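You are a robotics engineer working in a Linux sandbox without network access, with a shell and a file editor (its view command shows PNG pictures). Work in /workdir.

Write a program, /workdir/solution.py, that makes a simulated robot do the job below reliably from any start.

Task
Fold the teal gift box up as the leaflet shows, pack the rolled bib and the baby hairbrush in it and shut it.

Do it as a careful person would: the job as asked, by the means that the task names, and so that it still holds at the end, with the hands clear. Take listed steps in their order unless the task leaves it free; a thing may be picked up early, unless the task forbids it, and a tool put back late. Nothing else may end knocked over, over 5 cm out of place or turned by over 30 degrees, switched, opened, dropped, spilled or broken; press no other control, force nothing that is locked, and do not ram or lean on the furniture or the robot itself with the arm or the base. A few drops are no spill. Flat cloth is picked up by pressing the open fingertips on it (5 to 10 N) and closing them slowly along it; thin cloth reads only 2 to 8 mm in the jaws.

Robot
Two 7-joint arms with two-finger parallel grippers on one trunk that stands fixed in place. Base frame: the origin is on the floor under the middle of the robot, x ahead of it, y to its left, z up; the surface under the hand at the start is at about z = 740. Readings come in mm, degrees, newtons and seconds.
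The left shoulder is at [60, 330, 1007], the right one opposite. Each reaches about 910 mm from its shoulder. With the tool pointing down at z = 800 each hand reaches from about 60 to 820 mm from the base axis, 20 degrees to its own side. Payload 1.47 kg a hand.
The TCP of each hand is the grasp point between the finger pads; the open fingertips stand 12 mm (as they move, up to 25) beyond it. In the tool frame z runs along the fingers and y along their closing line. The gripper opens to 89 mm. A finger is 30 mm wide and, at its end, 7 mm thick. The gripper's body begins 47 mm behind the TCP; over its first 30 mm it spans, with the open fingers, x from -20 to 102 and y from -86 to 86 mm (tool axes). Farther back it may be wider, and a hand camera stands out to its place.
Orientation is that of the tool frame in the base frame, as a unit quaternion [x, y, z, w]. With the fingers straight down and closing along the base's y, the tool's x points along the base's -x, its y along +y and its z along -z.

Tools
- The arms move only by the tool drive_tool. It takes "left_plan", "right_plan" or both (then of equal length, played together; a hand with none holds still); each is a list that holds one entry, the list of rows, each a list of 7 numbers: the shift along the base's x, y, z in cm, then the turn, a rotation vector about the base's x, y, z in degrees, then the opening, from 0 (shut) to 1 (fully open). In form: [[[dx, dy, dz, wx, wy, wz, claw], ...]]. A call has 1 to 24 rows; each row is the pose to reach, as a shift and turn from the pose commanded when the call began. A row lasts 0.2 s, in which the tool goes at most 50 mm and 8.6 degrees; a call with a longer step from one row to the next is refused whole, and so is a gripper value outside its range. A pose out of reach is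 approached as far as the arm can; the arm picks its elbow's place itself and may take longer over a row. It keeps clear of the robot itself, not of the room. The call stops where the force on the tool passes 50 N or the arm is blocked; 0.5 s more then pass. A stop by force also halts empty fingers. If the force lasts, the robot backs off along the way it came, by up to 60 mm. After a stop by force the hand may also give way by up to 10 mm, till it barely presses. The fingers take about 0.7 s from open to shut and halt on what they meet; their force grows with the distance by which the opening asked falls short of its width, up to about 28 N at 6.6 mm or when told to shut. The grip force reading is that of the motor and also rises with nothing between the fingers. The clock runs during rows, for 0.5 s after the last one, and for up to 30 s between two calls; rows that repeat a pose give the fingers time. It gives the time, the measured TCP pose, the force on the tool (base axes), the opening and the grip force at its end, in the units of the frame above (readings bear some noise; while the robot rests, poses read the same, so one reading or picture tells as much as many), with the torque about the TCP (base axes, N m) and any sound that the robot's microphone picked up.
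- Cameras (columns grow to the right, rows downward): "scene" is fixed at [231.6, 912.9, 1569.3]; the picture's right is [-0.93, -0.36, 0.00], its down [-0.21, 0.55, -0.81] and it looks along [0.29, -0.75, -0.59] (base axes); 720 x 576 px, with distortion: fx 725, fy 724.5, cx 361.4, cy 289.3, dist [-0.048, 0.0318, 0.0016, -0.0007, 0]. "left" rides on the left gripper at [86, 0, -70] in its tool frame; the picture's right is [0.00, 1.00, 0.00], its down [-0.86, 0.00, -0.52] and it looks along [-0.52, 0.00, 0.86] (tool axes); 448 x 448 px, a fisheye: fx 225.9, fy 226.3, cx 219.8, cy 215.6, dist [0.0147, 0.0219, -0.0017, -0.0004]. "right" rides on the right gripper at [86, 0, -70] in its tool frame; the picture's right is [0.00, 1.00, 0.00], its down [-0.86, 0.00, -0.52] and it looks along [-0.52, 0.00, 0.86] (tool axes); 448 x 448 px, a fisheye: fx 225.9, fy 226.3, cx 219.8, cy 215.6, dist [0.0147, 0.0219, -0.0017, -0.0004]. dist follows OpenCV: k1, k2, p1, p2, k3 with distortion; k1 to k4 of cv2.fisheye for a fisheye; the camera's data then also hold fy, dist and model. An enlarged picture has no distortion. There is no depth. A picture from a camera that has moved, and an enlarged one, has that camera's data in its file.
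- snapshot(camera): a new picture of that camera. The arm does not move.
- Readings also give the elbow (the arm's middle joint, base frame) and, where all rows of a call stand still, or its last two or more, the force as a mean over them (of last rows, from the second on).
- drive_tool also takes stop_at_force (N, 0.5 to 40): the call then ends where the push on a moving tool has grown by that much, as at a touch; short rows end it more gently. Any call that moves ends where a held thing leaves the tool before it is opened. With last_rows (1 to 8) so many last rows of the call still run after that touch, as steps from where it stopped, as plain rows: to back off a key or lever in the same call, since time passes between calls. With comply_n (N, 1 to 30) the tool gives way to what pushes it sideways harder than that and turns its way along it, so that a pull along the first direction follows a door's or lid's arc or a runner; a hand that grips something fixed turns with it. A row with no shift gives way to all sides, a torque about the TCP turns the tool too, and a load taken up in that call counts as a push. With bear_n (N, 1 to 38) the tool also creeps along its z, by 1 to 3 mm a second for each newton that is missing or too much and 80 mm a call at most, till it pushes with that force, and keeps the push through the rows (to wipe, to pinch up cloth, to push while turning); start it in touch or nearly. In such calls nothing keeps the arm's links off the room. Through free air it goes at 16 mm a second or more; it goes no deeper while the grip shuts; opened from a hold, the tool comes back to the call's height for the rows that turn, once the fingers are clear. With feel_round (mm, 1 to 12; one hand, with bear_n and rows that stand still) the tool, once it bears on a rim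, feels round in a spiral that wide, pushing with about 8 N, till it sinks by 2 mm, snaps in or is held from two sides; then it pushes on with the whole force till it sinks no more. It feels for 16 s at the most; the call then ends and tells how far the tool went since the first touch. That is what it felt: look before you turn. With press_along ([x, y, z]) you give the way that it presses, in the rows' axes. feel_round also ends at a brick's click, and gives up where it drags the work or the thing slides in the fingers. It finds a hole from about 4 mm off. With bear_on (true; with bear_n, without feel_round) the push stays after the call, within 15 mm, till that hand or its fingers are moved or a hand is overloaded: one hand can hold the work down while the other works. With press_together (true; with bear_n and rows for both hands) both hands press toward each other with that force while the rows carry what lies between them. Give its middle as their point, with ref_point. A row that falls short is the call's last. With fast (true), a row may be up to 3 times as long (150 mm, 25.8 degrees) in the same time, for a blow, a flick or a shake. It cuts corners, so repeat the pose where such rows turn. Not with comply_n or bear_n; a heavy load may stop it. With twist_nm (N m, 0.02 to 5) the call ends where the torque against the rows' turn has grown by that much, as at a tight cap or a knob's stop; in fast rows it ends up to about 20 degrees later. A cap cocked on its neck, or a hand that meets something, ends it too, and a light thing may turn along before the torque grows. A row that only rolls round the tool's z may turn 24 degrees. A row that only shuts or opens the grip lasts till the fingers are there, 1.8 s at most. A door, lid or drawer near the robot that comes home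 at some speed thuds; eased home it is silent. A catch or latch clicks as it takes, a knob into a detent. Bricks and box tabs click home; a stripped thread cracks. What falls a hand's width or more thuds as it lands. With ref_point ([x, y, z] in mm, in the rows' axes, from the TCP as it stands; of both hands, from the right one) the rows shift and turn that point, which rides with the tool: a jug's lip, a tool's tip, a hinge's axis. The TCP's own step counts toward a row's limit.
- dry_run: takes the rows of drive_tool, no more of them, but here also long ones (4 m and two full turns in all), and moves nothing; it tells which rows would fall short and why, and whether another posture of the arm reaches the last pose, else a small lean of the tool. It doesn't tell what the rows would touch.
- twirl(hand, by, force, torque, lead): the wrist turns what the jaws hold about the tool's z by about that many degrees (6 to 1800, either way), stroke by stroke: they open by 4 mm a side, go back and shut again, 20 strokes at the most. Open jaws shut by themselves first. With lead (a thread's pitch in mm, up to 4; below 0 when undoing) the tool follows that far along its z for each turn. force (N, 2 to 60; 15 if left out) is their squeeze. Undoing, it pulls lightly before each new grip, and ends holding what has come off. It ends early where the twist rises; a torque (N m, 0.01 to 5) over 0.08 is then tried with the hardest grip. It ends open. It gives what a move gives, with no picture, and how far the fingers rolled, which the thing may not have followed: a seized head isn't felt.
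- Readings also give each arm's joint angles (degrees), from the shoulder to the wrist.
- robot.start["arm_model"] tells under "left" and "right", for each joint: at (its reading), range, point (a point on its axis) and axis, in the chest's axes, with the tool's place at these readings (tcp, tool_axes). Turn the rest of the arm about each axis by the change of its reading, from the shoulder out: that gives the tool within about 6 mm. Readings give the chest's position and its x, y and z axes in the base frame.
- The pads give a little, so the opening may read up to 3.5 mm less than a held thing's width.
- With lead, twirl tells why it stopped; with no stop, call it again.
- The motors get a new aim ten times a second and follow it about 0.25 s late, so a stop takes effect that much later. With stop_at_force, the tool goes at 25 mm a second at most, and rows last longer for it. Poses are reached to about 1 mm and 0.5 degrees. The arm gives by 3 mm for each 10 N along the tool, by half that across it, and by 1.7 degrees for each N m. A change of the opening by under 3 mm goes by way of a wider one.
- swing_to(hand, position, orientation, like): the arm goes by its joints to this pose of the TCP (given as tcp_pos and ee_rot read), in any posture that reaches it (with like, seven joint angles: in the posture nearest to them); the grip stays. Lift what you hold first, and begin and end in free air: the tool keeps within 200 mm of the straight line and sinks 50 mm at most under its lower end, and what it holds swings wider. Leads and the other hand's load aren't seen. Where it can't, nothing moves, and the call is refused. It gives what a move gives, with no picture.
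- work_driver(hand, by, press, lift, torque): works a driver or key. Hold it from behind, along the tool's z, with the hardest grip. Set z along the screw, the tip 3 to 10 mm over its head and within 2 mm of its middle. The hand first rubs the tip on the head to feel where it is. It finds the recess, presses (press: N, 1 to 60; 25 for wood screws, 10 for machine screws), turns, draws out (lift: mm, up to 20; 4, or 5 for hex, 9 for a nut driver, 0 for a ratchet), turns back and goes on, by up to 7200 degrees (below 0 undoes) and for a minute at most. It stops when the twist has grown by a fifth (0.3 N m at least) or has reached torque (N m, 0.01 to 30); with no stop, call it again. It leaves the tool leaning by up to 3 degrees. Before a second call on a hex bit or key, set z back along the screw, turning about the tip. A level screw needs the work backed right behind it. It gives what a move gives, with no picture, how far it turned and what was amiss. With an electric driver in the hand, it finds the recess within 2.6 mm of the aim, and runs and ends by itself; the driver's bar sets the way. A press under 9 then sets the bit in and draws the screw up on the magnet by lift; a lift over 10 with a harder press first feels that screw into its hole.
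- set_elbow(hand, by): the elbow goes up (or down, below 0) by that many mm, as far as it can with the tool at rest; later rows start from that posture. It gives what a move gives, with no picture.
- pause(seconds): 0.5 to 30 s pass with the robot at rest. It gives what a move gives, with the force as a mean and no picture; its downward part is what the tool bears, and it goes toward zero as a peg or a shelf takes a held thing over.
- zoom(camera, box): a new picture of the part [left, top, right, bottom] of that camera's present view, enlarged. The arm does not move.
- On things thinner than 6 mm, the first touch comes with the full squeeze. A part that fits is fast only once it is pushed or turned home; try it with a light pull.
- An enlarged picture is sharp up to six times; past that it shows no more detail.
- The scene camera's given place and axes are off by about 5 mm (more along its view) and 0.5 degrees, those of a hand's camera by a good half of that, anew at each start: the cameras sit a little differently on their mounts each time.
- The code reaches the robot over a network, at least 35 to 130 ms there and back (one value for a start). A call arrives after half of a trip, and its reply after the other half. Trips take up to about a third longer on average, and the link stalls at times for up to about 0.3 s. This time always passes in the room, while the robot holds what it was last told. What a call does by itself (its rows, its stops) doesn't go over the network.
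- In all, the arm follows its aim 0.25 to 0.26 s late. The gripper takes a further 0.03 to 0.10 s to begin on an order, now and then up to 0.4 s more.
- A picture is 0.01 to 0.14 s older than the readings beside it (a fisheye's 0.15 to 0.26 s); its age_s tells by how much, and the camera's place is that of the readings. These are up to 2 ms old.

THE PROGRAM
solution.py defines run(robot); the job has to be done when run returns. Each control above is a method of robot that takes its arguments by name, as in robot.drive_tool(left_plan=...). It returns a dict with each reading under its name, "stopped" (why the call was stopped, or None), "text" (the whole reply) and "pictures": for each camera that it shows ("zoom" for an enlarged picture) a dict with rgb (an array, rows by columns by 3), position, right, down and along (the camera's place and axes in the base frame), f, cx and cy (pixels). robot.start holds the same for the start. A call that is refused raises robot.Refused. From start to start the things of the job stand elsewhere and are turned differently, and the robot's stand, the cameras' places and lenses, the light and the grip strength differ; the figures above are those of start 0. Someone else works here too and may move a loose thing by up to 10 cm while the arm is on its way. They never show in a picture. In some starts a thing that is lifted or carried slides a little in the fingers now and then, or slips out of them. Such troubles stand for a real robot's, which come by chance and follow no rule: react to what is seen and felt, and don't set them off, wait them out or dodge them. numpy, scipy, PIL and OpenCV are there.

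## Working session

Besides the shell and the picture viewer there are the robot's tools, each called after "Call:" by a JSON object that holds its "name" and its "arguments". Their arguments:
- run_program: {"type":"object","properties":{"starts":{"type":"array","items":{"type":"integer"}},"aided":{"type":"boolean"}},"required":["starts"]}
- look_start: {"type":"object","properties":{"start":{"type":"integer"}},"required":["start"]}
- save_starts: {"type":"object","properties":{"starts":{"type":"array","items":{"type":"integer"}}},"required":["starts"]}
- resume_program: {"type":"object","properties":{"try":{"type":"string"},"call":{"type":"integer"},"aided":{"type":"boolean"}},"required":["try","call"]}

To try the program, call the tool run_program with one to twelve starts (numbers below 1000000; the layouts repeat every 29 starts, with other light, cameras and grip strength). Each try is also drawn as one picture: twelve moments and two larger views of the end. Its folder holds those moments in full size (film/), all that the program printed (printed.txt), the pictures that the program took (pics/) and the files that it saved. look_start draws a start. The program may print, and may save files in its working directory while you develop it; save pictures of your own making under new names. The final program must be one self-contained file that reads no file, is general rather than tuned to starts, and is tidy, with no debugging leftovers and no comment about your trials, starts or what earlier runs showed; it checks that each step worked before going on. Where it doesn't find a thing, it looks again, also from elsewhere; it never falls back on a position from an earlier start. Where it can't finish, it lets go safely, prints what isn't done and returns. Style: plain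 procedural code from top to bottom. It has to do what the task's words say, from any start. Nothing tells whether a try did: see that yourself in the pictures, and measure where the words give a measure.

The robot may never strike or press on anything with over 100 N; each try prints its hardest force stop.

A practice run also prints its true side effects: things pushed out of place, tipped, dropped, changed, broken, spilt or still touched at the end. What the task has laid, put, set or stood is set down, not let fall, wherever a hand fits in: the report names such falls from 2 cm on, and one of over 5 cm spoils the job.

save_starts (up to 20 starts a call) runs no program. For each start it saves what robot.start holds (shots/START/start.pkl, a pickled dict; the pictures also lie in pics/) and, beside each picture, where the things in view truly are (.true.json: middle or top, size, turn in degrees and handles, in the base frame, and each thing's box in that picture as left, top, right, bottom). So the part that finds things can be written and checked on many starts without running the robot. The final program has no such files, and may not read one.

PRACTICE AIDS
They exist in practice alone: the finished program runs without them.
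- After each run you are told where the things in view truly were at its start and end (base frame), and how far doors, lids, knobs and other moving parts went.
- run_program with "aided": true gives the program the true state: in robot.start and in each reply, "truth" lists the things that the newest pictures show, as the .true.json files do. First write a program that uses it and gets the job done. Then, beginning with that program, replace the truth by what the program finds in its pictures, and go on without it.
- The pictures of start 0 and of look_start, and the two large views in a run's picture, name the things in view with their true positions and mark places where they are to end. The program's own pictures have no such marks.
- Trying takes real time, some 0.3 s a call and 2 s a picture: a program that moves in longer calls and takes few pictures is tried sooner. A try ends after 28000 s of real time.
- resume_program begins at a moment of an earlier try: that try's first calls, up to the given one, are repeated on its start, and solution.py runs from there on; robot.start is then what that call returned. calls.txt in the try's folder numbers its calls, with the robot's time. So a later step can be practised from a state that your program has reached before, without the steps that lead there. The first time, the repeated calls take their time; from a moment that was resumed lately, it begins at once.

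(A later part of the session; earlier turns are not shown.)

Call:
{"name": "run_program", "arguments": {"starts": [0], "aided": true}}

```text
start 0: the program ran to its end; ended at 177 s after 95 calls; force stops 1, the hardest at 50 N; side effects: none; picture: runs/027_start0/film.png
truly, at the start (base frame, mm): teal gift box middle [609.0, -131.0, 741.0], turned -7.0 degrees; rolled bib middle [717.0, 280.0, 753.0], turned 29.0 degrees; teal gift box inside top [609.0, -130.0, 743.0], turned -7.0 degrees; baby hairbrush middle [629.0, -412.0, 752.0], turned 24.0 degrees; teal gift box left front ear middle [475.0, -218.0, 741.0], turned to -0.0 degrees (shut 90.0, open 0.0); teal gift box inner wall middle [590.0, -293.0, 741.0], turned to -0.0 degrees (shut 90.0, open 0.0); teal gift box wall top middle [593.0, -264.0, 741.0], turned to -0.0 degrees (shut 90.0, open 0.0); teal gift box front wall middle [597.0, -234.0, 741.0], turned to -0.0 degrees (shut 90.0, open 0.0); teal gift box left lid wing middle [522.0, 85.0, 741.0], turned to 0.0 degrees (shut 90.0, open 0.0); teal gift box left back ear middle [499.0, -15.0, 741.0], turned to 0.0 degrees (shut 90.0, open 0.0); teal gift box left side middle [487.0, -117.0, 741.0], turned to 0.0 degrees (shut 90.0, open 0.0); teal gift box lid middle [633.0, 68.0, 741.0], turned to 0.0 degrees (shut 90.0, open 0.0); thumb nut middle [525.0, -560.0, 748.0], turned 90.0 degrees; teal gift box back wall middle [622.0, -29.0, 741.0], turned to -0.0 degrees (shut 90.0, open 0.0); teal gift box right front ear middle [719.0, -248.0, 741.0], turned to -0.0 degrees (shut 90.0, open 0.0); teal gift box lid flap middle [644.0, 161.0, 741.0], turned to 0.0 degrees (shut 90.0, open 0.0)
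truly, at the end (base frame, mm): teal gift box middle [559.0, -130.0, 741.0], turned -2.0 degrees; rolled bib middle [717.0, 280.0, 753.0], turned 29.0 degrees; teal gift box inside top [559.0, -128.0, 743.0], turned -2.0 degrees; baby hairbrush middle [629.0, -412.0, 752.0], turned 24.0 degrees; teal gift box left front ear middle [482.0, -206.0, 774.0], turned to 79.0 degrees (shut 90.0, open 0.0); teal gift box right front ear middle [632.0, -210.0, 774.0], turned to 81.0 degrees (shut 90.0, open 0.0); teal gift box front wall middle [556.0, -233.0, 742.0], turned to 0.6 degrees (shut 90.0, open 0.0); teal gift box right back ear middle [637.0, -54.0, 774.0], turned to 79.2 degrees (shut 90.0, open 0.0); teal gift box left back ear middle [487.0, -48.0, 774.0], turned to 78.4 degrees (shut 90.0, open 0.0); teal gift box wall top middle [555.0, -263.0, 742.0], turned to -0.3 degrees (shut 90.0, open 0.0); teal gift box back wall middle [563.0, -27.0, 742.0], turned to 0.0 degrees (shut 90.0, open 0.0); teal gift box right side middle [662.0, -133.0, 767.0], turned to 75.4 degrees (shut 90.0, open 0.0); teal gift box left side middle [456.0, -127.0, 767.0], turned to 76.0 degrees (shut 90.0, open 0.0); teal gift box inner wall middle [554.0, -292.0, 742.0], turned to -0.4 degrees (shut 90.0, open 0.0); teal gift box lid middle [566.0, 71.0, 742.0], turned to -0.0 degrees (shut 90.0, open 0.0); teal gift box right lid wing middle [678.0, 71.0, 742.0], turned to 0.0 degrees (shut 90.0, open 0.0)
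truly, parts that move: teal gift box left front ear turns from 90 (shut) to 0 (open) degrees: -0 at the start, -0 to 142.8 on the way, 79 at the end; teal gift box inner wall turns from 90 (shut) to 0 (open) degrees: -0 at the start, -0.4 to 0.1 on the way, -0.4 at the end; teal gift box wall top turns from 90 (shut) to 0 (open) degrees: -0 at the start, -0.3 to -0 on the way, -0.3 at the end; teal gift box front wall turns from 90 (shut) to 0 (open) degrees: -0 at the start, -0 to 0.6 on the way, 0.6 at the end; teal gift box left lid wing turns from 90 (shut) to 0 (open) degrees: 0 at the start, 0 to 0.1 on the way, 0.1 at the end; teal gift box left back ear turns from 90 (shut) to 0 (open) degrees: 0 at the start, 0 to 141.1 on the way, 78.4 at the end; teal gift box left side turns from 90 (shut) to 0 (open) degrees: 0 at the start, 0 to 132.4 on the way, 76 at the end; teal gift box lid turns from 90 (shut) to 0 (open) degrees: 0 at the start, -0.1 to 0 on the way, -0 at the end
```

```bash
cd /workdir; cut -c1-250 $(ls -d runs/*|tail -1)/log.txt | tail -n +13
```

```text
edge t39|F -157.6 -6.4 5.1 F -21 -1 5|L 0.4 7.1 8.9 F 10 1 25|box 4 0 1 y-1 t0 ls=13
50 t42|F -133.7 -6.3 43.7 F 1 0 0|L 0.5 7.0 8.9 F 1 3 26|box 4 0 1 y-1 t0 ls=20
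rest t43|F -159.3 -5.8 7.8 F -0 -0 -1|L 0.5 6.9 8.9 F -0 2 25|box 4 0 1 y-1 t0 ls=20
edge t46|F -155.8 -6.6 6.1 F -17 -0 5|L 0.4 6.9 9.0 F 11 1 25|box 4 0 1 y-1 t0 ls=21
50 t48|F -135.3 -6.3 43.7 F 1 0 0|L 0.4 6.9 8.9 F 1 3 26|box 4 0 1 y-1 t0 ls=21
rest t50|F -163.1 -7.4 7.9 F 0 0 0|L 0.5 6.9 8.9 F -2 2 26|box 4 0 1 y-1 t0 ls=21
edge t52|F -155.8 -5.8 5.4 F -21 -3 6|L 0.5 6.9 8.9 F 11 2 25|box 4 0 1 y-1 t0 ls=21
50 t55|F -134.6 -5.7 42.4 F -3 -2 -1|L 0.5 6.9 8.9 F 3 1 25|box 4 0 1 y-1 t0 ls=48
end t57|F -70.2 -5.3 38.1 F -2 1 3|L 0.4 6.9 8.9 F 2 1 26|box 4 0 1 y-1 t0 ls=132
free t65|F -132.2 -4.6 88.8 F 1 -0 0|L 0.4 6.9 8.9 F 1 2 25|box 4 0 1 y-1 t0 ls=77
slid t70|F 128.0 -77.7 95.7 F -0 -1 0|L -12.4 7.5 8.7 F 2 1 25|box 0 0 1 y-2 t0 ls=77
edge t74|F 154.7 -6.4 5.2 F 14 -1 4|L -12.5 7.6 9.0 F -7 0 24|box 0 0 1 y-2 t0 ls=77
first t76|F 149.2 -6.7 24.1 F 11 -1 1|L -12.7 7.5 9.0 F -7 2 24|box 0 0 1 y-2 t0 ls=77 rs=22
rest t77|F 160.3 -6.5 7.3 F 1 -0 -1|L -12.7 7.4 8.8 F 3 0 24|box 0 0 1 y-2 t0 ls=77 rs=5
edge t79|F 154.7 -6.2 5.0 F 13 0 5|L -12.7 7.4 8.8 F -7 0 24|box 0 0 1 y-2 t0 ls=77 rs=5
50 t82|F 137.5 -6.6 40.2 F 3 -1 -1|L -12.9 7.4 8.8 F 0 1 24|box -1 -0 1 y-2 t0 ls=77 rs=49
end t84|F 72.8 -6.1 36.0 F 3 -0 1|L -12.9 7.4 8.8 F 0 -0 24|box -1 -0 1 y-2 t0 ls=77 rs=134
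free t92|F 133.4 -6.2 89.2 F -1 -0 0|L -13.0 7.4 8.8 F 1 -1 23|box -1 -0 1 y-2 t0 ls=77 rs=79
ear30 t96|F 88.6 -121.9 12.7 F 1 -1 0|box -1 -0 1 y-2 t0 ls=77 rfe=28 rs=84
ear90 t98|F 56.1 -89.5 14.1 F 1 -1 -0|box -1 -0 1 y-2 t0 ls=77 rfe=89 rs=84
ear148 t100|F 65.4 -51.4 13.6 F -1 0 1|box -1 -0 1 y-2 t0 ls=77 rfe=144 rs=76
free t105|F 67.8 -107.0 83.9 F 0 -0 -1|box -1 -0 1 y-2 t0 ls=77 rfe=81 rs=76
ear30 t108|F -89.3 -122.7 12.3 F -1 0 0|box -1 -0 1 y-2 t0 lfe=29 ls=84 rfe=81 rs=76
ear90 t110|F -57.2 -90.3 14.1 F 0 -1 -0|box -1 -0 1 y-2 t0 lfe=89 ls=83 rfe=81 rs=76
ear148 t111|F -65.8 -51.6 13.5 F 1 -0 0|box -1 -0 1 y-2 t0 lfe=143 ls=76 rfe=81 rs=76
free t116|F -67.8 -107.1 83.5 F -0 0 0|box -1 -0 1 y-2 t0 lfe=79 ls=76 rfe=81 rs=76
held t124|F 0.1 -6.9 8.7 F 1 -0 24|L 1.5 99.0 96.0 F 0 1 0|box 0 0 1 y-2 t0 lfe=79 ls=76 rfe=81 rs=76
ear30 t128|L 89.6 122.6 13.2 F -0 0 -0|box 0 0 1 y-2 t0 lfe=79 ls=76 rbe=27 rfe=81 rs=84
ear90 t129|L 56.9 90.6 14.8 F -0 2 1|box 0 0 1 y-2 t0 lfe=79 ls=76 rbe=88 rfe=81 rs=83
ear148 t131|L 64.8 52.4 14.4 F -0 0 0|box 0 0 1 y-2 t0 lfe=79 ls=76 rbe=142 rfe=81 rs=76
free t135|L 66.8 107.9 82.8 F -0 0 -1|box 0 0 1 y-2 t0 lfe=79 ls=76 rbe=79 rfe=81 rs=75
ear30 t139|L -87.1 122.2 13.1 F -1 -1 1|box 0 0 1 y-2 t0 lbe=30 lfe=79 ls=84 rbe=79 rfe=81 rs=75
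ear90 t140|L -55.8 90.2 13.6 F -1 1 0|box 0 0 1 y-2 t0 lbe=88 lfe=79 ls=82 rbe=79 rfe=81 rs=75
ear148 t142|L -64.1 51.7 13.6 F -0 1 -1|box 0 0 1 y-2 t0 lbe=141 lfe=79 ls=77 rbe=79 rfe=81 rs=75
free t146|L -66.7 107.1 84.3 F 0 0 0|box 0 0 1 y-2 t0 lbe=78 lfe=79 ls=76 rbe=79 rfe=81 rs=75
held t154|F 0.5 -169.6 96.0 F -0 0 0|L -0.2 15.5 8.7 F 0 0 24|box 0 0 1 y-2 t0 lbe=78 lfe=79 ls=76 rbe=79 rfe=81 rs=75
edge t160|F -0.3 -193.4 -0.1 F -1 -9 2|L -0.1 15.3 8.6 F -2 6 24|box 0 0 1 y-2 t0 lbe=78 lfe=79 ls=76 rbe=79 rfe=81 rs=75
25 t162|F 1.6 -178.2 48.0 F -0 0 -0|L -0.2 15.4 8.7 F 0 3 24|box 0 0 1 y-2 t0 lbe=78 lfe=79 ls=76 rbe=79 rfe=81 rs=75
56 t164|F 1.5 -143.4 87.3 F -0 0 -1|L -0.2 15.5 8.7 F -0 0 25|box 0 0 1 y-2 t0 lbe=78 lfe=79 ls=76 rbe=79 rfe=81 rs=75
90 t166|F 1.3 -104.5 107.2 F 1 -1 -0 w44.3 g0|L -0.2 15.5 8.7 F -1 1 25|box 0 0 1 y-2 t0 lbe=78 lfe=79 ls=76 rbe=79 rfe=81 rs=75
r50 t167|F -0.8 -73.3 79.6 F -0 -1 -0 w44.3 g0|L -0.2 15.5 8.7 F -1 -1 23|box 0 0 1 y-2 t0 lbe=78 lfe=79 ls=76 rbe=79 rfe=81 rs=75
r90 t169|F -0.4 -63.1 52.8 F -1 0 1 w44.3 g0|L -0.2 15.5 8.7 F -1 0 24|box 0 0 1 y-2 t0 lbe=78 lfe=79 ls=76 rbe=79 rfe=81 rs=75
down t172|F 2.3 -63.3 24.5 F -1 -3 4 w44.3 g0|L 1.1 18.6 85.0 F 0 3 -5|box 0 0 1 y-2 t0 lbe=78 lfe=79 ls=76 rbe=79 rfe=81 rs=75
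shut t174|F 1.0 -73.6 14.6 F 0 -0 1|L 0.9 15.7 89.2 F -1 -0 -0|box 0 0 1 y-2 t0 lbe=78 lfe=79 ls=76 rbe=79 rfe=81 rs=75
free t177|F 0.2 -73.7 91.7 F 0 -0 0 w40.1 g0|L 0.9 15.7 89.2 F -0 0 -0|box 0 0 1 y-2 t0 lbe=78 lfe=79 ls=76 rbe=79 rfe=81 rs=75
```

```bash
cd /workdir && wc dev/*.py && cat dev/lib1.py
```

```text
   23    24   816 dev/e.py
   22    60  1174 dev/fitc.py
   22    42  1039 dev/kin.py
   22   113  1307 dev/lay.py
  111   348  5375 dev/lib0.py
  113   550  7200 dev/lib1.py
  104   214  5199 dev/m1.py
   21    49  1287 dev/rect.py
  438  1400 23397 total
import numpy as np, time, pickle, cv2, builtins
from scipy.spatial.transform import Rotation as Rot
np.set_printoptions(precision=1, suppress=True, linewidth=200)
HANDS=('left','right')
class S: pass
def log(*a):
    with open('log.txt','a') as f: builtins.print(*a,file=f)
def sn(a): return np.sin(np.radians(a))
def cs(a): return np.cos(np.radians(a))
def V(*a): return np.array(a,float)
X,Y,K=np.eye(3)
def meas(h):
    return V(*S.last[h+'_tcp_pos']),Rot.from_quat(S.last[h+'_ee_rot'])
def sync(*hs):
    for h in hs: S.cmd[h][:2]=meas(h)
def init(robot):
    S.robot=robot; S.last=robot.start
    S.cmd={h:[*meas(h),min(1,max(0,robot.start[h+'_grip_width']/88.6))] for h in HANDS}
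    for h in HANDS:
        if S.cmd[h][2]<.05: S.cmd[h][2]=0
    S.parts={};S.model=robot.start.get('arm_model') or MODEL0
    frame()
    S.F,S.L=('right','left') if S.A[1,1]>0 else ('left','right')
def parts():
    for t in S.last.get('truth',[]): S.parts[t['name'].replace('teal gift box ','')]=t
    return S.parts
def frame():
    P=parts();t=P['teal gift box'];S.O=V(*t['centre'][:2],740.)
    by=Rot.from_euler('z',t['yaw'],degrees=True).apply(Y);bx=np.cross(by,K)
    S.A=np.column_stack([bx*np.sign(bx[0]),by,K])
def W(p): return S.O+S.A@V(*p)
def B(p): return S.A.T@(V(*p)-S.O)
def tipz(w): return np.sqrt(55**2-(w/2-8.6)**2)-30.0
def pose(tip,z,x,w=0):
    z=S.A@V(*z);z/=np.linalg.norm(z);x=S.A@V(*x);x=x-z*(x@z);x/=np.linalg.norm(x)
    return (W(tip)-z*tipz(w),Rot.from_matrix(np.column_stack([x,np.cross(z,x),z])),w/88.6)
def lean(d,a): return -K*cs(a)-V(*d)*sn(a)
def rows(a,targets,step=45,rstep=8):
    out=[]
    for b in targets:
        w=(b[1]*a[1].inv()).as_rotvec()
        n=max(1,int(np.ceil(np.linalg.norm(b[0]-a[0])/step-1e-6)),int(np.ceil(np.degrees(np.linalg.norm(w))/rstep-1e-6)))
        out+=[(a[0]+(b[0]-a[0])*t,Rot.from_rotvec(w*t)*a[1],b[2]) for t in np.arange(1,n+1)/n];a=b
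    return out
def plan(h,P):
    p0,R0,_=S.cmd[h]
    return [[[*map(float,(p-p0)/10),*map(float,np.degrees((R*R0.inv()).as_rotvec())),float(min(1,g))] for p,R,g in P]]
def go(tg,step=45,rstep=8,hold=0,**kw):
    P={h:rows(S.cmd[h],[t] if isinstance(t[0],np.ndarray) else t,step,rstep) for h,t in tg.items()}
    n=max(map(len,P.values()))+hold
    P={h:p+[p[-1]]*(n-len(p)) for h,p in P.items()}
    for i in range(0,n,24):
        r=S.robot.drive_tool(**{h+'_plan':plan(h,p[i:i+24]) for h,p in P.items()},**kw);S.last=r
        for l in r['text'].split('\n'):
            if 'reach' in l: log('   !',l[:5],l[-110:])
            elif ('stopped' in l and 'as was asked' not in l) or 'sound' in l or 'hear' in l: log('   !',l[:260])
        for h,p in P.items():
            S.cmd[h]=list(p[i:i+24][-1])
            if r['stopped']: sync(h)
        with open('rec.txt','a') as f:
            for h in HANDS: builtins.print(int(h=='left'),*S.cmd[h][0],*S.cmd[h][1].as_quat(),*r[h+'_tcp_pos'],*r[h+'_ee_rot'],*r[h+'_force'],*r[h+'_ft_torque'],*r[h+'_joint angles'],r[h+'_grip_width'],file=f)
        if r['stopped']: break
    return r
def off(p,d,w=None): return (p[0]+S.A@V(*d),p[1],p[2] if w is None else w/88.6)
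def swing(h,p,like=None):
    kw={} if like is None else dict(like=list(map(float,like)))
    S.last=S.robot.swing_to(hand=h,position=list(map(float,p[0])),orientation=list(map(float,p[1].as_quat())),**kw)
    S.cmd[h][:2]=p[:2]
def pause(t): S.last=S.robot.pause(seconds=t)
def tip(h):
    p,R=meas(h);return B(p+R.apply([0,0,tipz(S.last[h+'_grip_width'])]))
def force(h): return S.A.T@V(*S.last[h+'_force'])
def angles():
    return ' '.join('%s=%.0f'%(''.join(w[0] for w in k.split()) if k!='lid' else 'lid',t['now']) for k,t in sorted(parts().items()) if 'now' in t and abs(t['now'])>1.5)
def ang(n): return parts()[n]['now']
def st(tag='',hs=None):
    r=S.last;s=tag+' t%.0f'%r['time_s']
    for h in hs or (S.F,S.L):
        s+='|%s %.1f %.1f %.1f F %.0f %.0f %.0f'%('F' if h==S.F else 'L',*tip(h),*force(h))+(' w%.1f g%.0f'%(r[h+'_grip_width'],r[h+'_grip_force']) if r[h+'_grip_width']>1 else '')
    b=parts().get('teal gift box')
    s+='|box %.0f %.0f %.0f y%.0f t%.0f'%(*B(b['centre']),b['yaw'],b['tilt'])
    log(s,angles())
def proj(c,P):
    P=np.atleast_2d(np.array(P,float))-np.array(c['position'])
    x,y,z=P@np.array(c['right']),P@np.array(c['down']),P@np.array(c['along'])
    m=c.get('model');d=c.get('dist')
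    if m=='fisheye':
        r=np.hypot(x,y)+1e-9;t=np.arctan2(r,z);td=t*(1+d[0]*t**2+d[1]*t**4+d[2]*t**6+d[3]*t**8)
        a,b=x/r*td,y/r*td
    else:
        a,b=x/z,y/z
        if d is not None:
            r2=a*a+b*b;k=1+d[0]*r2+d[1]*r2**2+d[4]*r2**3
            a,b=a*k+2*d[2]*a*b+d[3]*(r2+2*a*a),b*k+d[2]*(r2+2*b*b)+2*d[3]*a*b
    return np.column_stack([c['f']*a+c['cx'],c.get('fy',c['f'])*b+c['cy']])
def snap(half=170,P=(0,0,30)):
    if not hasattr(S,'scene'): S.scene=S.robot.start['pictures'].get('scene') or S.robot.snapshot(camera='scene')['pictures']['scene']
    c=S.scene;P=W(P)
    u,v=proj(c,P)[0];s=c['f']*half/np.linalg.norm(P-c['position']);H,Wd=c['rgb'].shape[:2]
    return S.robot.zoom(camera='scene',box=[int(max(0,u-s*Wd/H)),int(max(0,v-s)),int(min(Wd,u+s*Wd/H)),int(min(H,v+s))])
MODEL0={'left': {'at': [28.92, -2.11, 3.33, 107.65, 0.12, 74.47, -147.77], 'range': [[-175.0, 175.0], [-116.0, 118.0], [-175.0, 175.0], [-3.0, 181.0], [-175.0, 175.0], [-95.0, 178.0], [-175.0, 175.0]], 'point': [[60.0, 330.0, 0.0], [60.0, 330.0, 0.0], [50.5, 335.2, 292.8], [94.9, 307.2, 294.7], [391.6, 120.1, 277.7], [391.6, 120.1, 277.7], [455.9, 79.6, 180.6]], 'axis': [[0.0, 0.0, -1.0], [0.4836, 0.8753, 0.0], [0.0323, -0.0178, -0.9993], [0.5336, 0.8458, 0.0021], [-0.8152, 0.5136, 0.2679], [0.5331, 0.8461, 0.0001], [0.0001, -0.0001, 1.0]], 'slides': [False, False, False, False, False, False, False], 'tcp': [455.9, 79.6, 30.9], 'tool_axes': [[-1.0, -0.0003, 0.0001], [-0.0003, 1.0, 0.0001], [-0.0001, 0.0001, -1.0]]}, 'right': {'at': [75.16, -30.02, -62.24, 123.47, -27.5, 73.55, -155.19], 'range': [[-175.0, 175.0], [-116.0, 118.0], [-175.0, 175.0], [-3.0, 181.0], [-175.0, 175.0], [-95.0, 178.0], [-175.0, 175.0]], 'point': [[60.0, -330.0, 0.0], [60.0, -330.0, 0.0], [22.4, -471.7,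 253.7], [72.8, -463.2, 265.9], [403.6, -349.5, 234.9], [403.6, -349.5, 234.9], [472.6, -317.6, 137.9]], 'axis': [[0.0, 0.0, 1.0], [-0.9666, 0.2562, 0.0], [-0.1282, -0.4837, 0.8658], [-0.2539, 0.8599, 0.4428], [0.8704, 0.4028, -0.2831], [-0.42, 0.9075, -0.0001], [0.0002, 0.0, -1.0]], 'slides': [False, False, False, False, False, False, False], 'tcp': [472.6, -317.6, -11.9], 'tool_axes': [[-1.0, -0.0004, -0.0002], [-0.0004, 1.0, 0.0], [0.0002, 0.0, -1.0]]}}

def fk(h,q):
    m=S.model[h];R=np.eye(3);t=np.zeros(3);pts=[];axs=[]
    for a,p,d in zip(np.array(m['axis']),np.array(m['point']),np.radians(np.array(q)-m['at'])):
        pts.append(R@p+t);axs.append(R@a)
        Q=Rot.from_rotvec(a/np.linalg.norm(a)*d).as_matrix()
        t=t+R@(p-Q@p);R=R@Q
    return R@m['tcp']+t,R@np.array(m['tool_axes']).T,np.array(pts),np.array(axs)
def under(h,p,f):
    t,R,P,A=fk(h,S.last[h+'_joint angles']);z=R[:,2];J=np.cross(A,t+24*z-P).T
    C=J*V(.83,.83,.87,1.25,1.2,1.2,1.2)*1e-6@J.T+.18*np.eye(3)+.09*np.outer(z,z)
    return (p[0]-C@S.A@V(*f),p[1],p[2])
```

```bash
cd /workdir && cat dev/m1.py dev/e.py && cat runs/027_start0/log.txt | cut -c1-220 | head -90
```

```text
def low(a): return 14*sn(a)
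def shut(p,d,a=25):
    """Shut fingers leaning by a toward d, camera on that side, lowest corner at p's height."""
    return pose(V(*p)+K*low(a),lean(d,a),d)
def drag(O2,yaw2=0):
    F,L=S.F,S.L;P={F:(V(0,-165,3),-Y),L:(V(0,285,3),Y)};N=12
    go({h:[shut(p+K*60,d,20),shut(p+K*5,d,20)] for h,(p,d) in P.items()});sync(F,L)
    at=lambda h:shut(*P[h],20)
    go({h:[at(h),under(h,at(h),K*N)] for h in P},step=5);st('pressed')
    def stage(c2,a):
        c1=W((0,60,0));A1=S.A;T={F:[],L:[]};old={h:at(h)[0] for h in P}
        for t in np.linspace(0,1,int(max(np.linalg.norm(c2-c1)/15,abs(a)*225/15))+3)[1:]:
            S.A=Rot.from_euler('z',a*t).as_matrix()@A1;S.O=c1+(c2-c1)*t-S.A@V(0,60,0)
            for h in P:
                v=S.A.T@(at(h)[0]-old[h]);old[h]=at(h)[0]
                T[h].append(under(h,at(h),K*N-.37*N*v/(np.linalg.norm(v)+1e-9)))
        go({h:T[h]+[under(h,at(h),K*N)] for h in P});st('dragged')
    stage(W((0,60,0)),np.radians(yaw2)-np.arctan2(S.A[1,0],S.A[0,0]))
    stage(O2+S.A@V(0,60,0),0)
    go({h:[at(h),shut(p+K*70,d,20)] for h,(p,d) in P.items()});sync(F,L);st('up');frame()
def press(h,p,d,a=25,N=25):
    p=V(*p)
    go({h:[shut(p+K*70,d,a),shut(p+K*5,d,a)]});sync(h)
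    S.hold=(h,p,d,a,N)
    go({h:[shut(p,d,a),held()]},step=6);st('held')

def held(f=(0,0,0),N=None):
    h,p,d,a,N0=S.hold
    return under(h,shut(p,d,a),V(*f)+K*(N or N0))
def slide(v):
    h,p,d,a,N=S.hold;v=V(*v);f=-3.5*v/np.linalg.norm(v);a0=[held(N=10),held(f,10)];S.O=S.O+S.A@v
    go({h:a0+[held(f,10),held(N=10),held()]},step=10);reframe();st('slid')
def reframe():
    h,p,d,a,N=S.hold;q=W(p);d=S.A@d;frame();S.hold=(h,B(q),S.A.T@d,a,N)
def unhold():
    h,p,d,a,N=S.hold
    go({h:[shut(p,d,a),shut(p+K*80,d,a)]},step=20);sync(h)
def land(P,at,Lp,n,N):
    H=S.hold[0];u=Lp+6
    for k in range(3):
        r=go({P:[at(u+5,1),at(u+5,0),under(P,at(u+4,0),K*2.5+n),under(P,at(u,0),K*2.5+n*2),under(P,at(u,0),K*2.5+n*N/2),under(P,at(u,0),K*2.5+n*N)],
            H:[held()]*4+[held(-n*N*.35),held(-n*N*.7)]},hold=2);st('edge')
        return
def overfold(P,hp,n,Lp,M,d,end,a=20,N=17,wait=0):
    hp=V(*hp);n=V(*n);H=S.hold[0]
    at=lambda u,z:shut(hp+n*u+K*z,d,a)
    go({P:[at(Lp+11,70),at(Lp+11,3)]});sync(P)
    def arc(ts,lift):
        TP,TH=[],[]
        for t in ts:
            r=np.interp(t,[80,110],[Lp,Lp-11])
            if t<50:
                push=np.interp(t,[20,50],[N,M/r*1.5]);f=n*push-K*max(0,M*min(1,t/8)-push*r*sn(t))/(r*cs(t))
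            else: f=(n*sn(t)-K*cs(t))*M/r+n*np.interp(t,[50,70],[1.5,0]);push=f@n
            z=1.5+r*sn(t)-1.5*cs(t)-np.interp(t,[30,50,80,110],[lift,5,5,0])
            TP.append(under(P,at(r*cs(t)+1.5*sn(t)+6,z),f));TH.append(held(-n*push*.7))
        return {P:TP,H:TH}
    raised=False
    for k in range(6):
        land(P,at,Lp,n,N)
        if raised:
            go(arc([8,14,20,25,30,35,40,45,50],4),hold=3);st('50')
            if force(P)@n>1.8: break
        else:
            go(arc([4,9,16,24],0),hold=2);st('first');raised=force(P)@n>4
        go({P:[at(Lp+11,tip(P)[2]-3),at(Lp+11,3)],H:held()});sync(P);st('rest')
    go(arc([60,70,80]+list(range(90,end,10))+[end],4));st('end')
    if wait: pause(wait)
    go({P:arc([120,105,90,75],4)[P]+[at(38,47),at(38,85)]});sync(P);st('free')
def ear(P,sx,sy,end=148,wait=2,a=20):
    hp=V(sx*98,sy*73.4,0)
    def at(t,gap=0,up=0):
        e=Y*sy*cs(t)-X*sx*sn(t);m=Y*sy*sn(t)+X*sx*cs(t);r=np.interp(t,[20,45,90,145],[49,44,41,36])
        s=max(15*abs(m[1])+6*abs(m[0]),7*abs(m[1])+13*abs(m[0]))
        return shut(hp+e*r+m*(1.5+s+gap)+K*(up+np.interp(t,[0,45],[5,9])),Y*sy,a)
    go({P:[at(0,gap=20,up=70),at(0,gap=20)]});sync(P)
    for ts in ([0,10,20,30],[45,60,75,90],[105,120,135,end]):
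        go({P:[at(t) for t in ts]});st('ear%d'%ts[-1],[P])
    pause(wait)
    go({P:[at(t) for t in (130,110,90,70)]+[at(65,up=70)]});sync(P);st('free',[P])
def front():
    P,H=S.F,S.hold[0];n=-Y;Lc=110;M=225;N=9
    def at(u,z,w=0): return pose((0,-76.5-u-w/2,z),-K,X,w)
    go({P:[at(Lc+11,70),at(Lc+11,3)]});sync(P)
    land(P,at,Lc,n,N)
    def arc(ts,w=0):
        TP=[]
        for t in ts:
            push=np.interp(t,[12,45,70],[N,4,2.2])
            f=n*push-K*max(0,M*min(1,t/12)-push*Lc*sn(t))/(Lc*max(.3,cs(t)))
            TP.append(under(P,at(Lc*cs(t)+1.5*sn(t)+6,1.5+Lc*sn(t)-1.5*cs(t)-np.interp(t,[25,60],[0,5.5]),w),f))
        return TP
    go({P:arc([3,7,12,18,25]),H:held(Y*3)},hold=2);st('25')
    go({P:arc([32,40,48,56]),H:held()},hold=2);st('56');snap()
    go({P:arc([64],22)+arc([72,80,90],44)},hold=2);st('90');snap()
    def roll(t):
        r=np.interp(t,[0,40],[51.5,40])
        return under(P,at(-r*sn(t)+1.5*cs(t)+np.interp(t,[60,90],[6,4]),54.5+r*cs(t)+1.5*sn(t),44),(n*cs(t)+K*sn(t))*M/r)
    go({P:[roll(t) for t in (10,20,30,40,50)]});st('r50');snap()
    go({P:[roll(t) for t in (60,70,80,90)]});st('r90');snap()
    unhold()
    go({P:pose((0,-62,22),-K,X,44)},step=10);st('down');snap()
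    go({P:[pose((0,-67,18),-K,X,30),pose((0,-71,15),-K,X,18),pose((0,-73,14),-K,X,0)]},hold=4);st('shut');snap()
    go({P:pose((0,-73,14),-K,X,40)},hold=2);go({P:pose((0,-73,90),-K,X,40)});sync(P);st('free');snap()
def run(robot):
    init(robot);F,L=S.F,S.L
    go({L:off(S.cmd[L],(0,100,0),0),F:off(S.cmd[F],(0,-50,0),0)})
    swing(L,shut((0,285,120),Y,20),[30,45,8,90,25,35,105])
    swing(F,shut((0,-165,120),-Y,20),[10,35,8,110,30,35,75])
    sync(F,L)
    drag(V(592,-130,740))
    go({F:shut((-100,-60,90),-Y,20)})
    press(L,(0,6,3),Y)
    overfold(F,(-96.5,-6,0),-X,53,170,-Y,135,wait=6)
    go({F:[shut((-96,-80,90),-Y,20),shut((96,-80,90),-Y,20)]})
    slide((-47,0,0))
    overfold(F,(96.5,-6,0),X,53,170,-Y,135,wait=6)
    ear(F,1,-1);ear(F,-1,-1)
    snap()
    go({F:shut((0,-100,90),-Y)})
    unhold();go({L:shut((0,100,90),Y)});frame()
    press(F,(0,-6,3),-Y)
    ear(L,1,1);ear(L,-1,1)
    go({L:shut((0,100,90),Y)})
    unhold();go({F:shut((0,-170,90),-Y)});frame();snap()
    press(L,(0,15,3),Y)
    front()
pressed t15|F 0.2 -164.9 7.6 F 2 0 10|L 0.2 285.5 7.5 F 1 -1 12|box 0 0 2 y-7 t0 
dragged t16|F -1.7 -166.2 7.6 F -3 -1 13|L 1.9 286.4 7.4 F 3 1 11|box -5 0 2 y-2 t0 
dragged t18|F 1.0 -166.2 7.7 F 3 -0 12|L 1.5 285.7 7.5 F 1 1 12|box 2 0 2 y-1 t0 
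up t19|F -0.2 -165.2 77.5 F -0 -1 0|L 0.9 285.1 77.6 F 1 0 1|box 1 0 2 y-1 t0 
held t24|F -100.2 -59.6 95.6 F 1 -1 -1|L -0.3 6.6 8.9 F -2 1 25|box 0 0 1 y-1 t0 
edge t28|F -153.0 -5.4 5.5 F -12 -1 4|L -0.4 6.7 8.9 F 10 -0 25|box 1 0 1 y-1 t0 
first t30|F -147.3 -5.5 27.5 F -9 -0 0|L -0.4 6.7 8.9 F 8 -0 24|box 1 0 1 y-1 t0 ls=25
rest t31|F -160.9 -5.7 7.2 F 0 0 0|L -0.4 6.7 8.9 F 1 -2 24|box 1 0 1 y-1 t0 ls=6
   ! stopped in row 6 (right hand): the force on the tool passed its limit at 50 N (the readings are from after the stop); the commanded pose is now the measured one
edge t32|F -152.9 -6.3 5.2 F -1 -0 2|L -0.3 7.2 9.3 F 0 1 2|box 3 0 1 y-1 t0 ls=6
50 t35|F -135.8 -5.9 42.6 F 1 -0 -0|L -0.3 7.1 8.8 F 0 2 27|box 3 0 1 y-1 t0 ls=14
rest t37|F -161.0 -5.6 7.3 F -1 -0 0|L -0.2 7.1 8.8 F -1 2 26|box 3 0 1 y-1 t0 ls=14
edge t39|F -157.6 -6.4 5.1 F -21 -1 5|L 0.4 7.1 8.9 F 10 1 25|box 4 0 1 y-1 t0 ls=13
50 t42|F -133.7 -6.3 43.7 F 1 0 0|L 0.5 7.0 8.9 F 1 3 26|box 4 0 1 y-1 t0 ls=20
rest t43|F -159.3 -5.8 7.8 F -0 -0 -1|L 0.5 6.9 8.9 F -0 2 25|box 4 0 1 y-1 t0 ls=20
edge t46|F -155.8 -6.6 6.1 F -17 -0 5|L 0.4 6.9 9.0 F 11 1 25|box 4 0 1 y-1 t0 ls=21
50 t48|F -135.3 -6.3 43.7 F 1 0 0|L 0.4 6.9 8.9 F 1 3 26|box 4 0 1 y-1 t0 ls=21
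rest t50|F -163.1 -7.4 7.9 F 0 0 0|L 0.5 6.9 8.9 F -2 2 26|box 4 0 1 y-1 t0 ls=21
edge t52|F -155.8 -5.8 5.4 F -21 -3 6|L 0.5 6.9 8.9 F 11 2 25|box 4 0 1 y-1 t0 ls=21
50 t55|F -134.6 -5.7 42.4 F -3 -2 -1|L 0.5 6.9 8.9 F 3 1 25|box 4 0 1 y-1 t0 ls=48
end t57|F -70.2 -5.3 38.1 F -2 1 3|L 0.4 6.9 8.9 F 2 1 26|box 4 0 1 y-1 t0 ls=132
free t65|F -132.2 -4.6 88.8 F 1 -0 0|L 0.4 6.9 8.9 F 1 2 25|box 4 0 1 y-1 t0 ls=77
slid t70|F 128.0 -77.7 95.7 F -0 -1 0|L -12.4 7.5 8.7 F 2 1 25|box 0 0 1 y-2 t0 ls=77
edge t74|F 154.7 -6.4 5.2 F 14 -1 4|L -12.5 7.6 9.0 F -7 0 24|box 0 0 1 y-2 t0 ls=77
first t76|F 149.2 -6.7 24.1 F 11 -1 1|L -12.7 7.5 9.0 F -7 2 24|box 0 0 1 y-2 t0 ls=77 rs=22
rest t77|F 160.3 -6.5 7.3 F 1 -0 -1|L -12.7 7.4 8.8 F 3 0 24|box 0 0 1 y-2 t0 ls=77 rs=5
edge t79|F 154.7 -6.2 5.0 F 13 0 5|L -12.7 7.4 8.8 F -7 0 24|box 0 0 1 y-2 t0 ls=77 rs=5
50 t82|F 137.5 -6.6 40.2 F 3 -1 -1|L -12.9 7.4 8.8 F 0 1 24|box -1 -0 1 y-2 t0 ls=77 rs=49
end t84|F 72.8 -6.1 36.0 F 3 -0 1|L -12.9 7.4 8.8 F 0 -0 24|box -1 -0 1 y-2 t0 ls=77 rs=134
free t92|F 133.4 -6.2 89.2 F -1 -0 0|L -13.0 7.4 8.8 F 1 -1 23|box -1 -0 1 y-2 t0 ls=77 rs=79
ear30 t96|F 88.6 -121.9 12.7 F 1 -1 0|box -1 -0 1 y-2 t0 ls=77 rfe=28 rs=84
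ear90 t98|F 56.1 -89.5 14.1 F 1 -1 -0|box -1 -0 1 y-2 t0 ls=77 rfe=89 rs=84
ear148 t100|F 65.4 -51.4 13.6 F -1 0 1|box -1 -0 1 y-2 t0 ls=77 rfe=144 rs=76
free t105|F 67.8 -107.0 83.9 F 0 -0 -1|box -1 -0 1 y-2 t0 ls=77 rfe=81 rs=76
ear30 t108|F -89.3 -122.7 12.3 F -1 0 0|box -1 -0 1 y-2 t0 lfe=29 ls=84 rfe=81 rs=76
ear90 t110|F -57.2 -90.3 14.1 F 0 -1 -0|box -1 -0 1 y-2 t0 lfe=89 ls=83 rfe=81 rs=76
ear148 t111|F -65.8 -51.6 13.5 F 1 -0 0|box -1 -0 1 y-2 t0 lfe=143 ls=76 rfe=81 rs=76
free t116|F -67.8 -107.1 83.5 F -0 0 0|box -1 -0 1 y-2 t0 lfe=79 ls=76 rfe=81 rs=76
held t124|F 0.1 -6.9 8.7 F 1 -0 24|L 1.5 99.0 96.0 F 0 1 0|box 0 0 1 y-2 t0 lfe=79 ls=76 rfe=81 rs=76
ear30 t128|L 89.6 122.6 13.2 F -0 0 -0|box 0 0 1 y-2 t0 lfe=79 ls=76 rbe=27 rfe=81 rs=84
ear90 t129|L 56.9 90.6 14.8 F -0 2 1|box 0 0 1 y-2 t0 lfe=79 ls=76 rbe=88 rfe=81 rs=83
ear148 t131|L 64.8 52.4 14.4 F -0 0 0|box 0 0 1 y-2 t0 lfe=79 ls=76 rbe=142 rfe=81 rs=76
free t135|L 66.8 107.9 82.8 F -0 0 -1|box 0 0 1 y-2 t0 lfe=79 ls=76 rbe=79 rfe=81 rs=75
ear30 t139|L -87.1 122.2 13.1 F -1 -1 1|box 0 0 1 y-2 t0 lbe=30 lfe=79 ls=84 rbe=79 rfe=81 rs=75
ear90 t140|L -55.8 90.2 13.6 F -1 1 0|box 0 0 1 y-2 t0 lbe=88 lfe=79 ls=82 rbe=79 rfe=81 rs=75
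ear148 t142|L -64.1 51.7 13.6 F -0 1 -1|box 0 0 1 y-2 t0 lbe=141 lfe=79 ls=77 rbe=79 rfe=81 rs=75
free t146|L -66.7 107.1 84.3 F 0 0 0|box 0 0 1 y-2 t0 lbe=78 lfe=79 ls=76 rbe=79 rfe=81 rs=75
held t154|F 0.5 -169.6 96.0 F -0 0 0|L -0.2 15.5 8.7 F 0 0 24|box 0 0 1 y-2 t0 lbe=78 lfe=79 ls=76 rbe=79 rfe=81 rs=75
edge t160|F -0.3 -193.4 -0.1 F -1 -9 2|L -0.1 15.3 8.6 F -2 6 24|box 0 0 1 y-2 t0 lbe=78 lfe=79 ls=76 rbe=79 rfe=81 rs=75
25 t162|F 1.6 -178.2 48.0 F -0 0 -0|L -0.2 15.4 8.7 F 0 3 24|box 0 0 1 y-2 t0 lbe=78 lfe=79 ls=76 rbe=79 rfe=81 rs=75
56 t164|F 1.5 -143.4 87.3 F -0 0 -1|L -0.2 15.5 8.7 F -0 0 25|box 0 0 1 y-2 t0 lbe=78 lfe=79 ls=76 rbe=79 rfe=81 rs=75
90 t166|F 1.3 -104.5 107.2 F 1 -1 -0 w44.3 g0|L -0.2 15.5 8.7 F -1 1 25|box 0 0 1 y-2 t0 lbe=78 lfe=79 ls=76 rbe=79 rfe=81 rs=75
r50 t167|F -0.8 -73.3 79.6 F -0 -1 -0 w44.3 g0|L -0.2 15.5 8.7 F -1 -1 23|box 0 0 1 y-2 t0 lbe=78 lfe=79 ls=76 rbe=79 rfe=81 rs=75
r90 t169|F -0.4 -63.1 52.8 F -1 0 1 w44.3 g0|L -0.2 15.5 8.7 F -1 0 24|box 0 0 1 y-2 t0 lbe=78 lfe=79 ls=76 rbe=79 rfe=81 rs=75
down t172|F 2.3 -63.3 24.5 F -1 -3 4 w44.3 g0|L 1.1 18.6 85.0 F 0 3 -5|box 0 0 1 y-2 t0 lbe=78 lfe=79 ls=76 rbe=79 rfe=81 rs=75
shut t174|F 1.0 -73.6 14.6 F 0 -0 1|L 0.9 15.7 89.2 F -1 -0 -0|box 0 0 1 y-2 t0 lbe=78 lfe=79 ls=76 rbe=79 rfe=81 rs=75
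free t177|F 0.2 -73.7 91.7 F 0 -0 0 w40.1 g0|L 0.9 15.7 89.2 F -0 0 -0|box 0 0 1 y-2 t0 lbe=78 lfe=79 ls=76 rbe=79 rfe=81 rs=75
```

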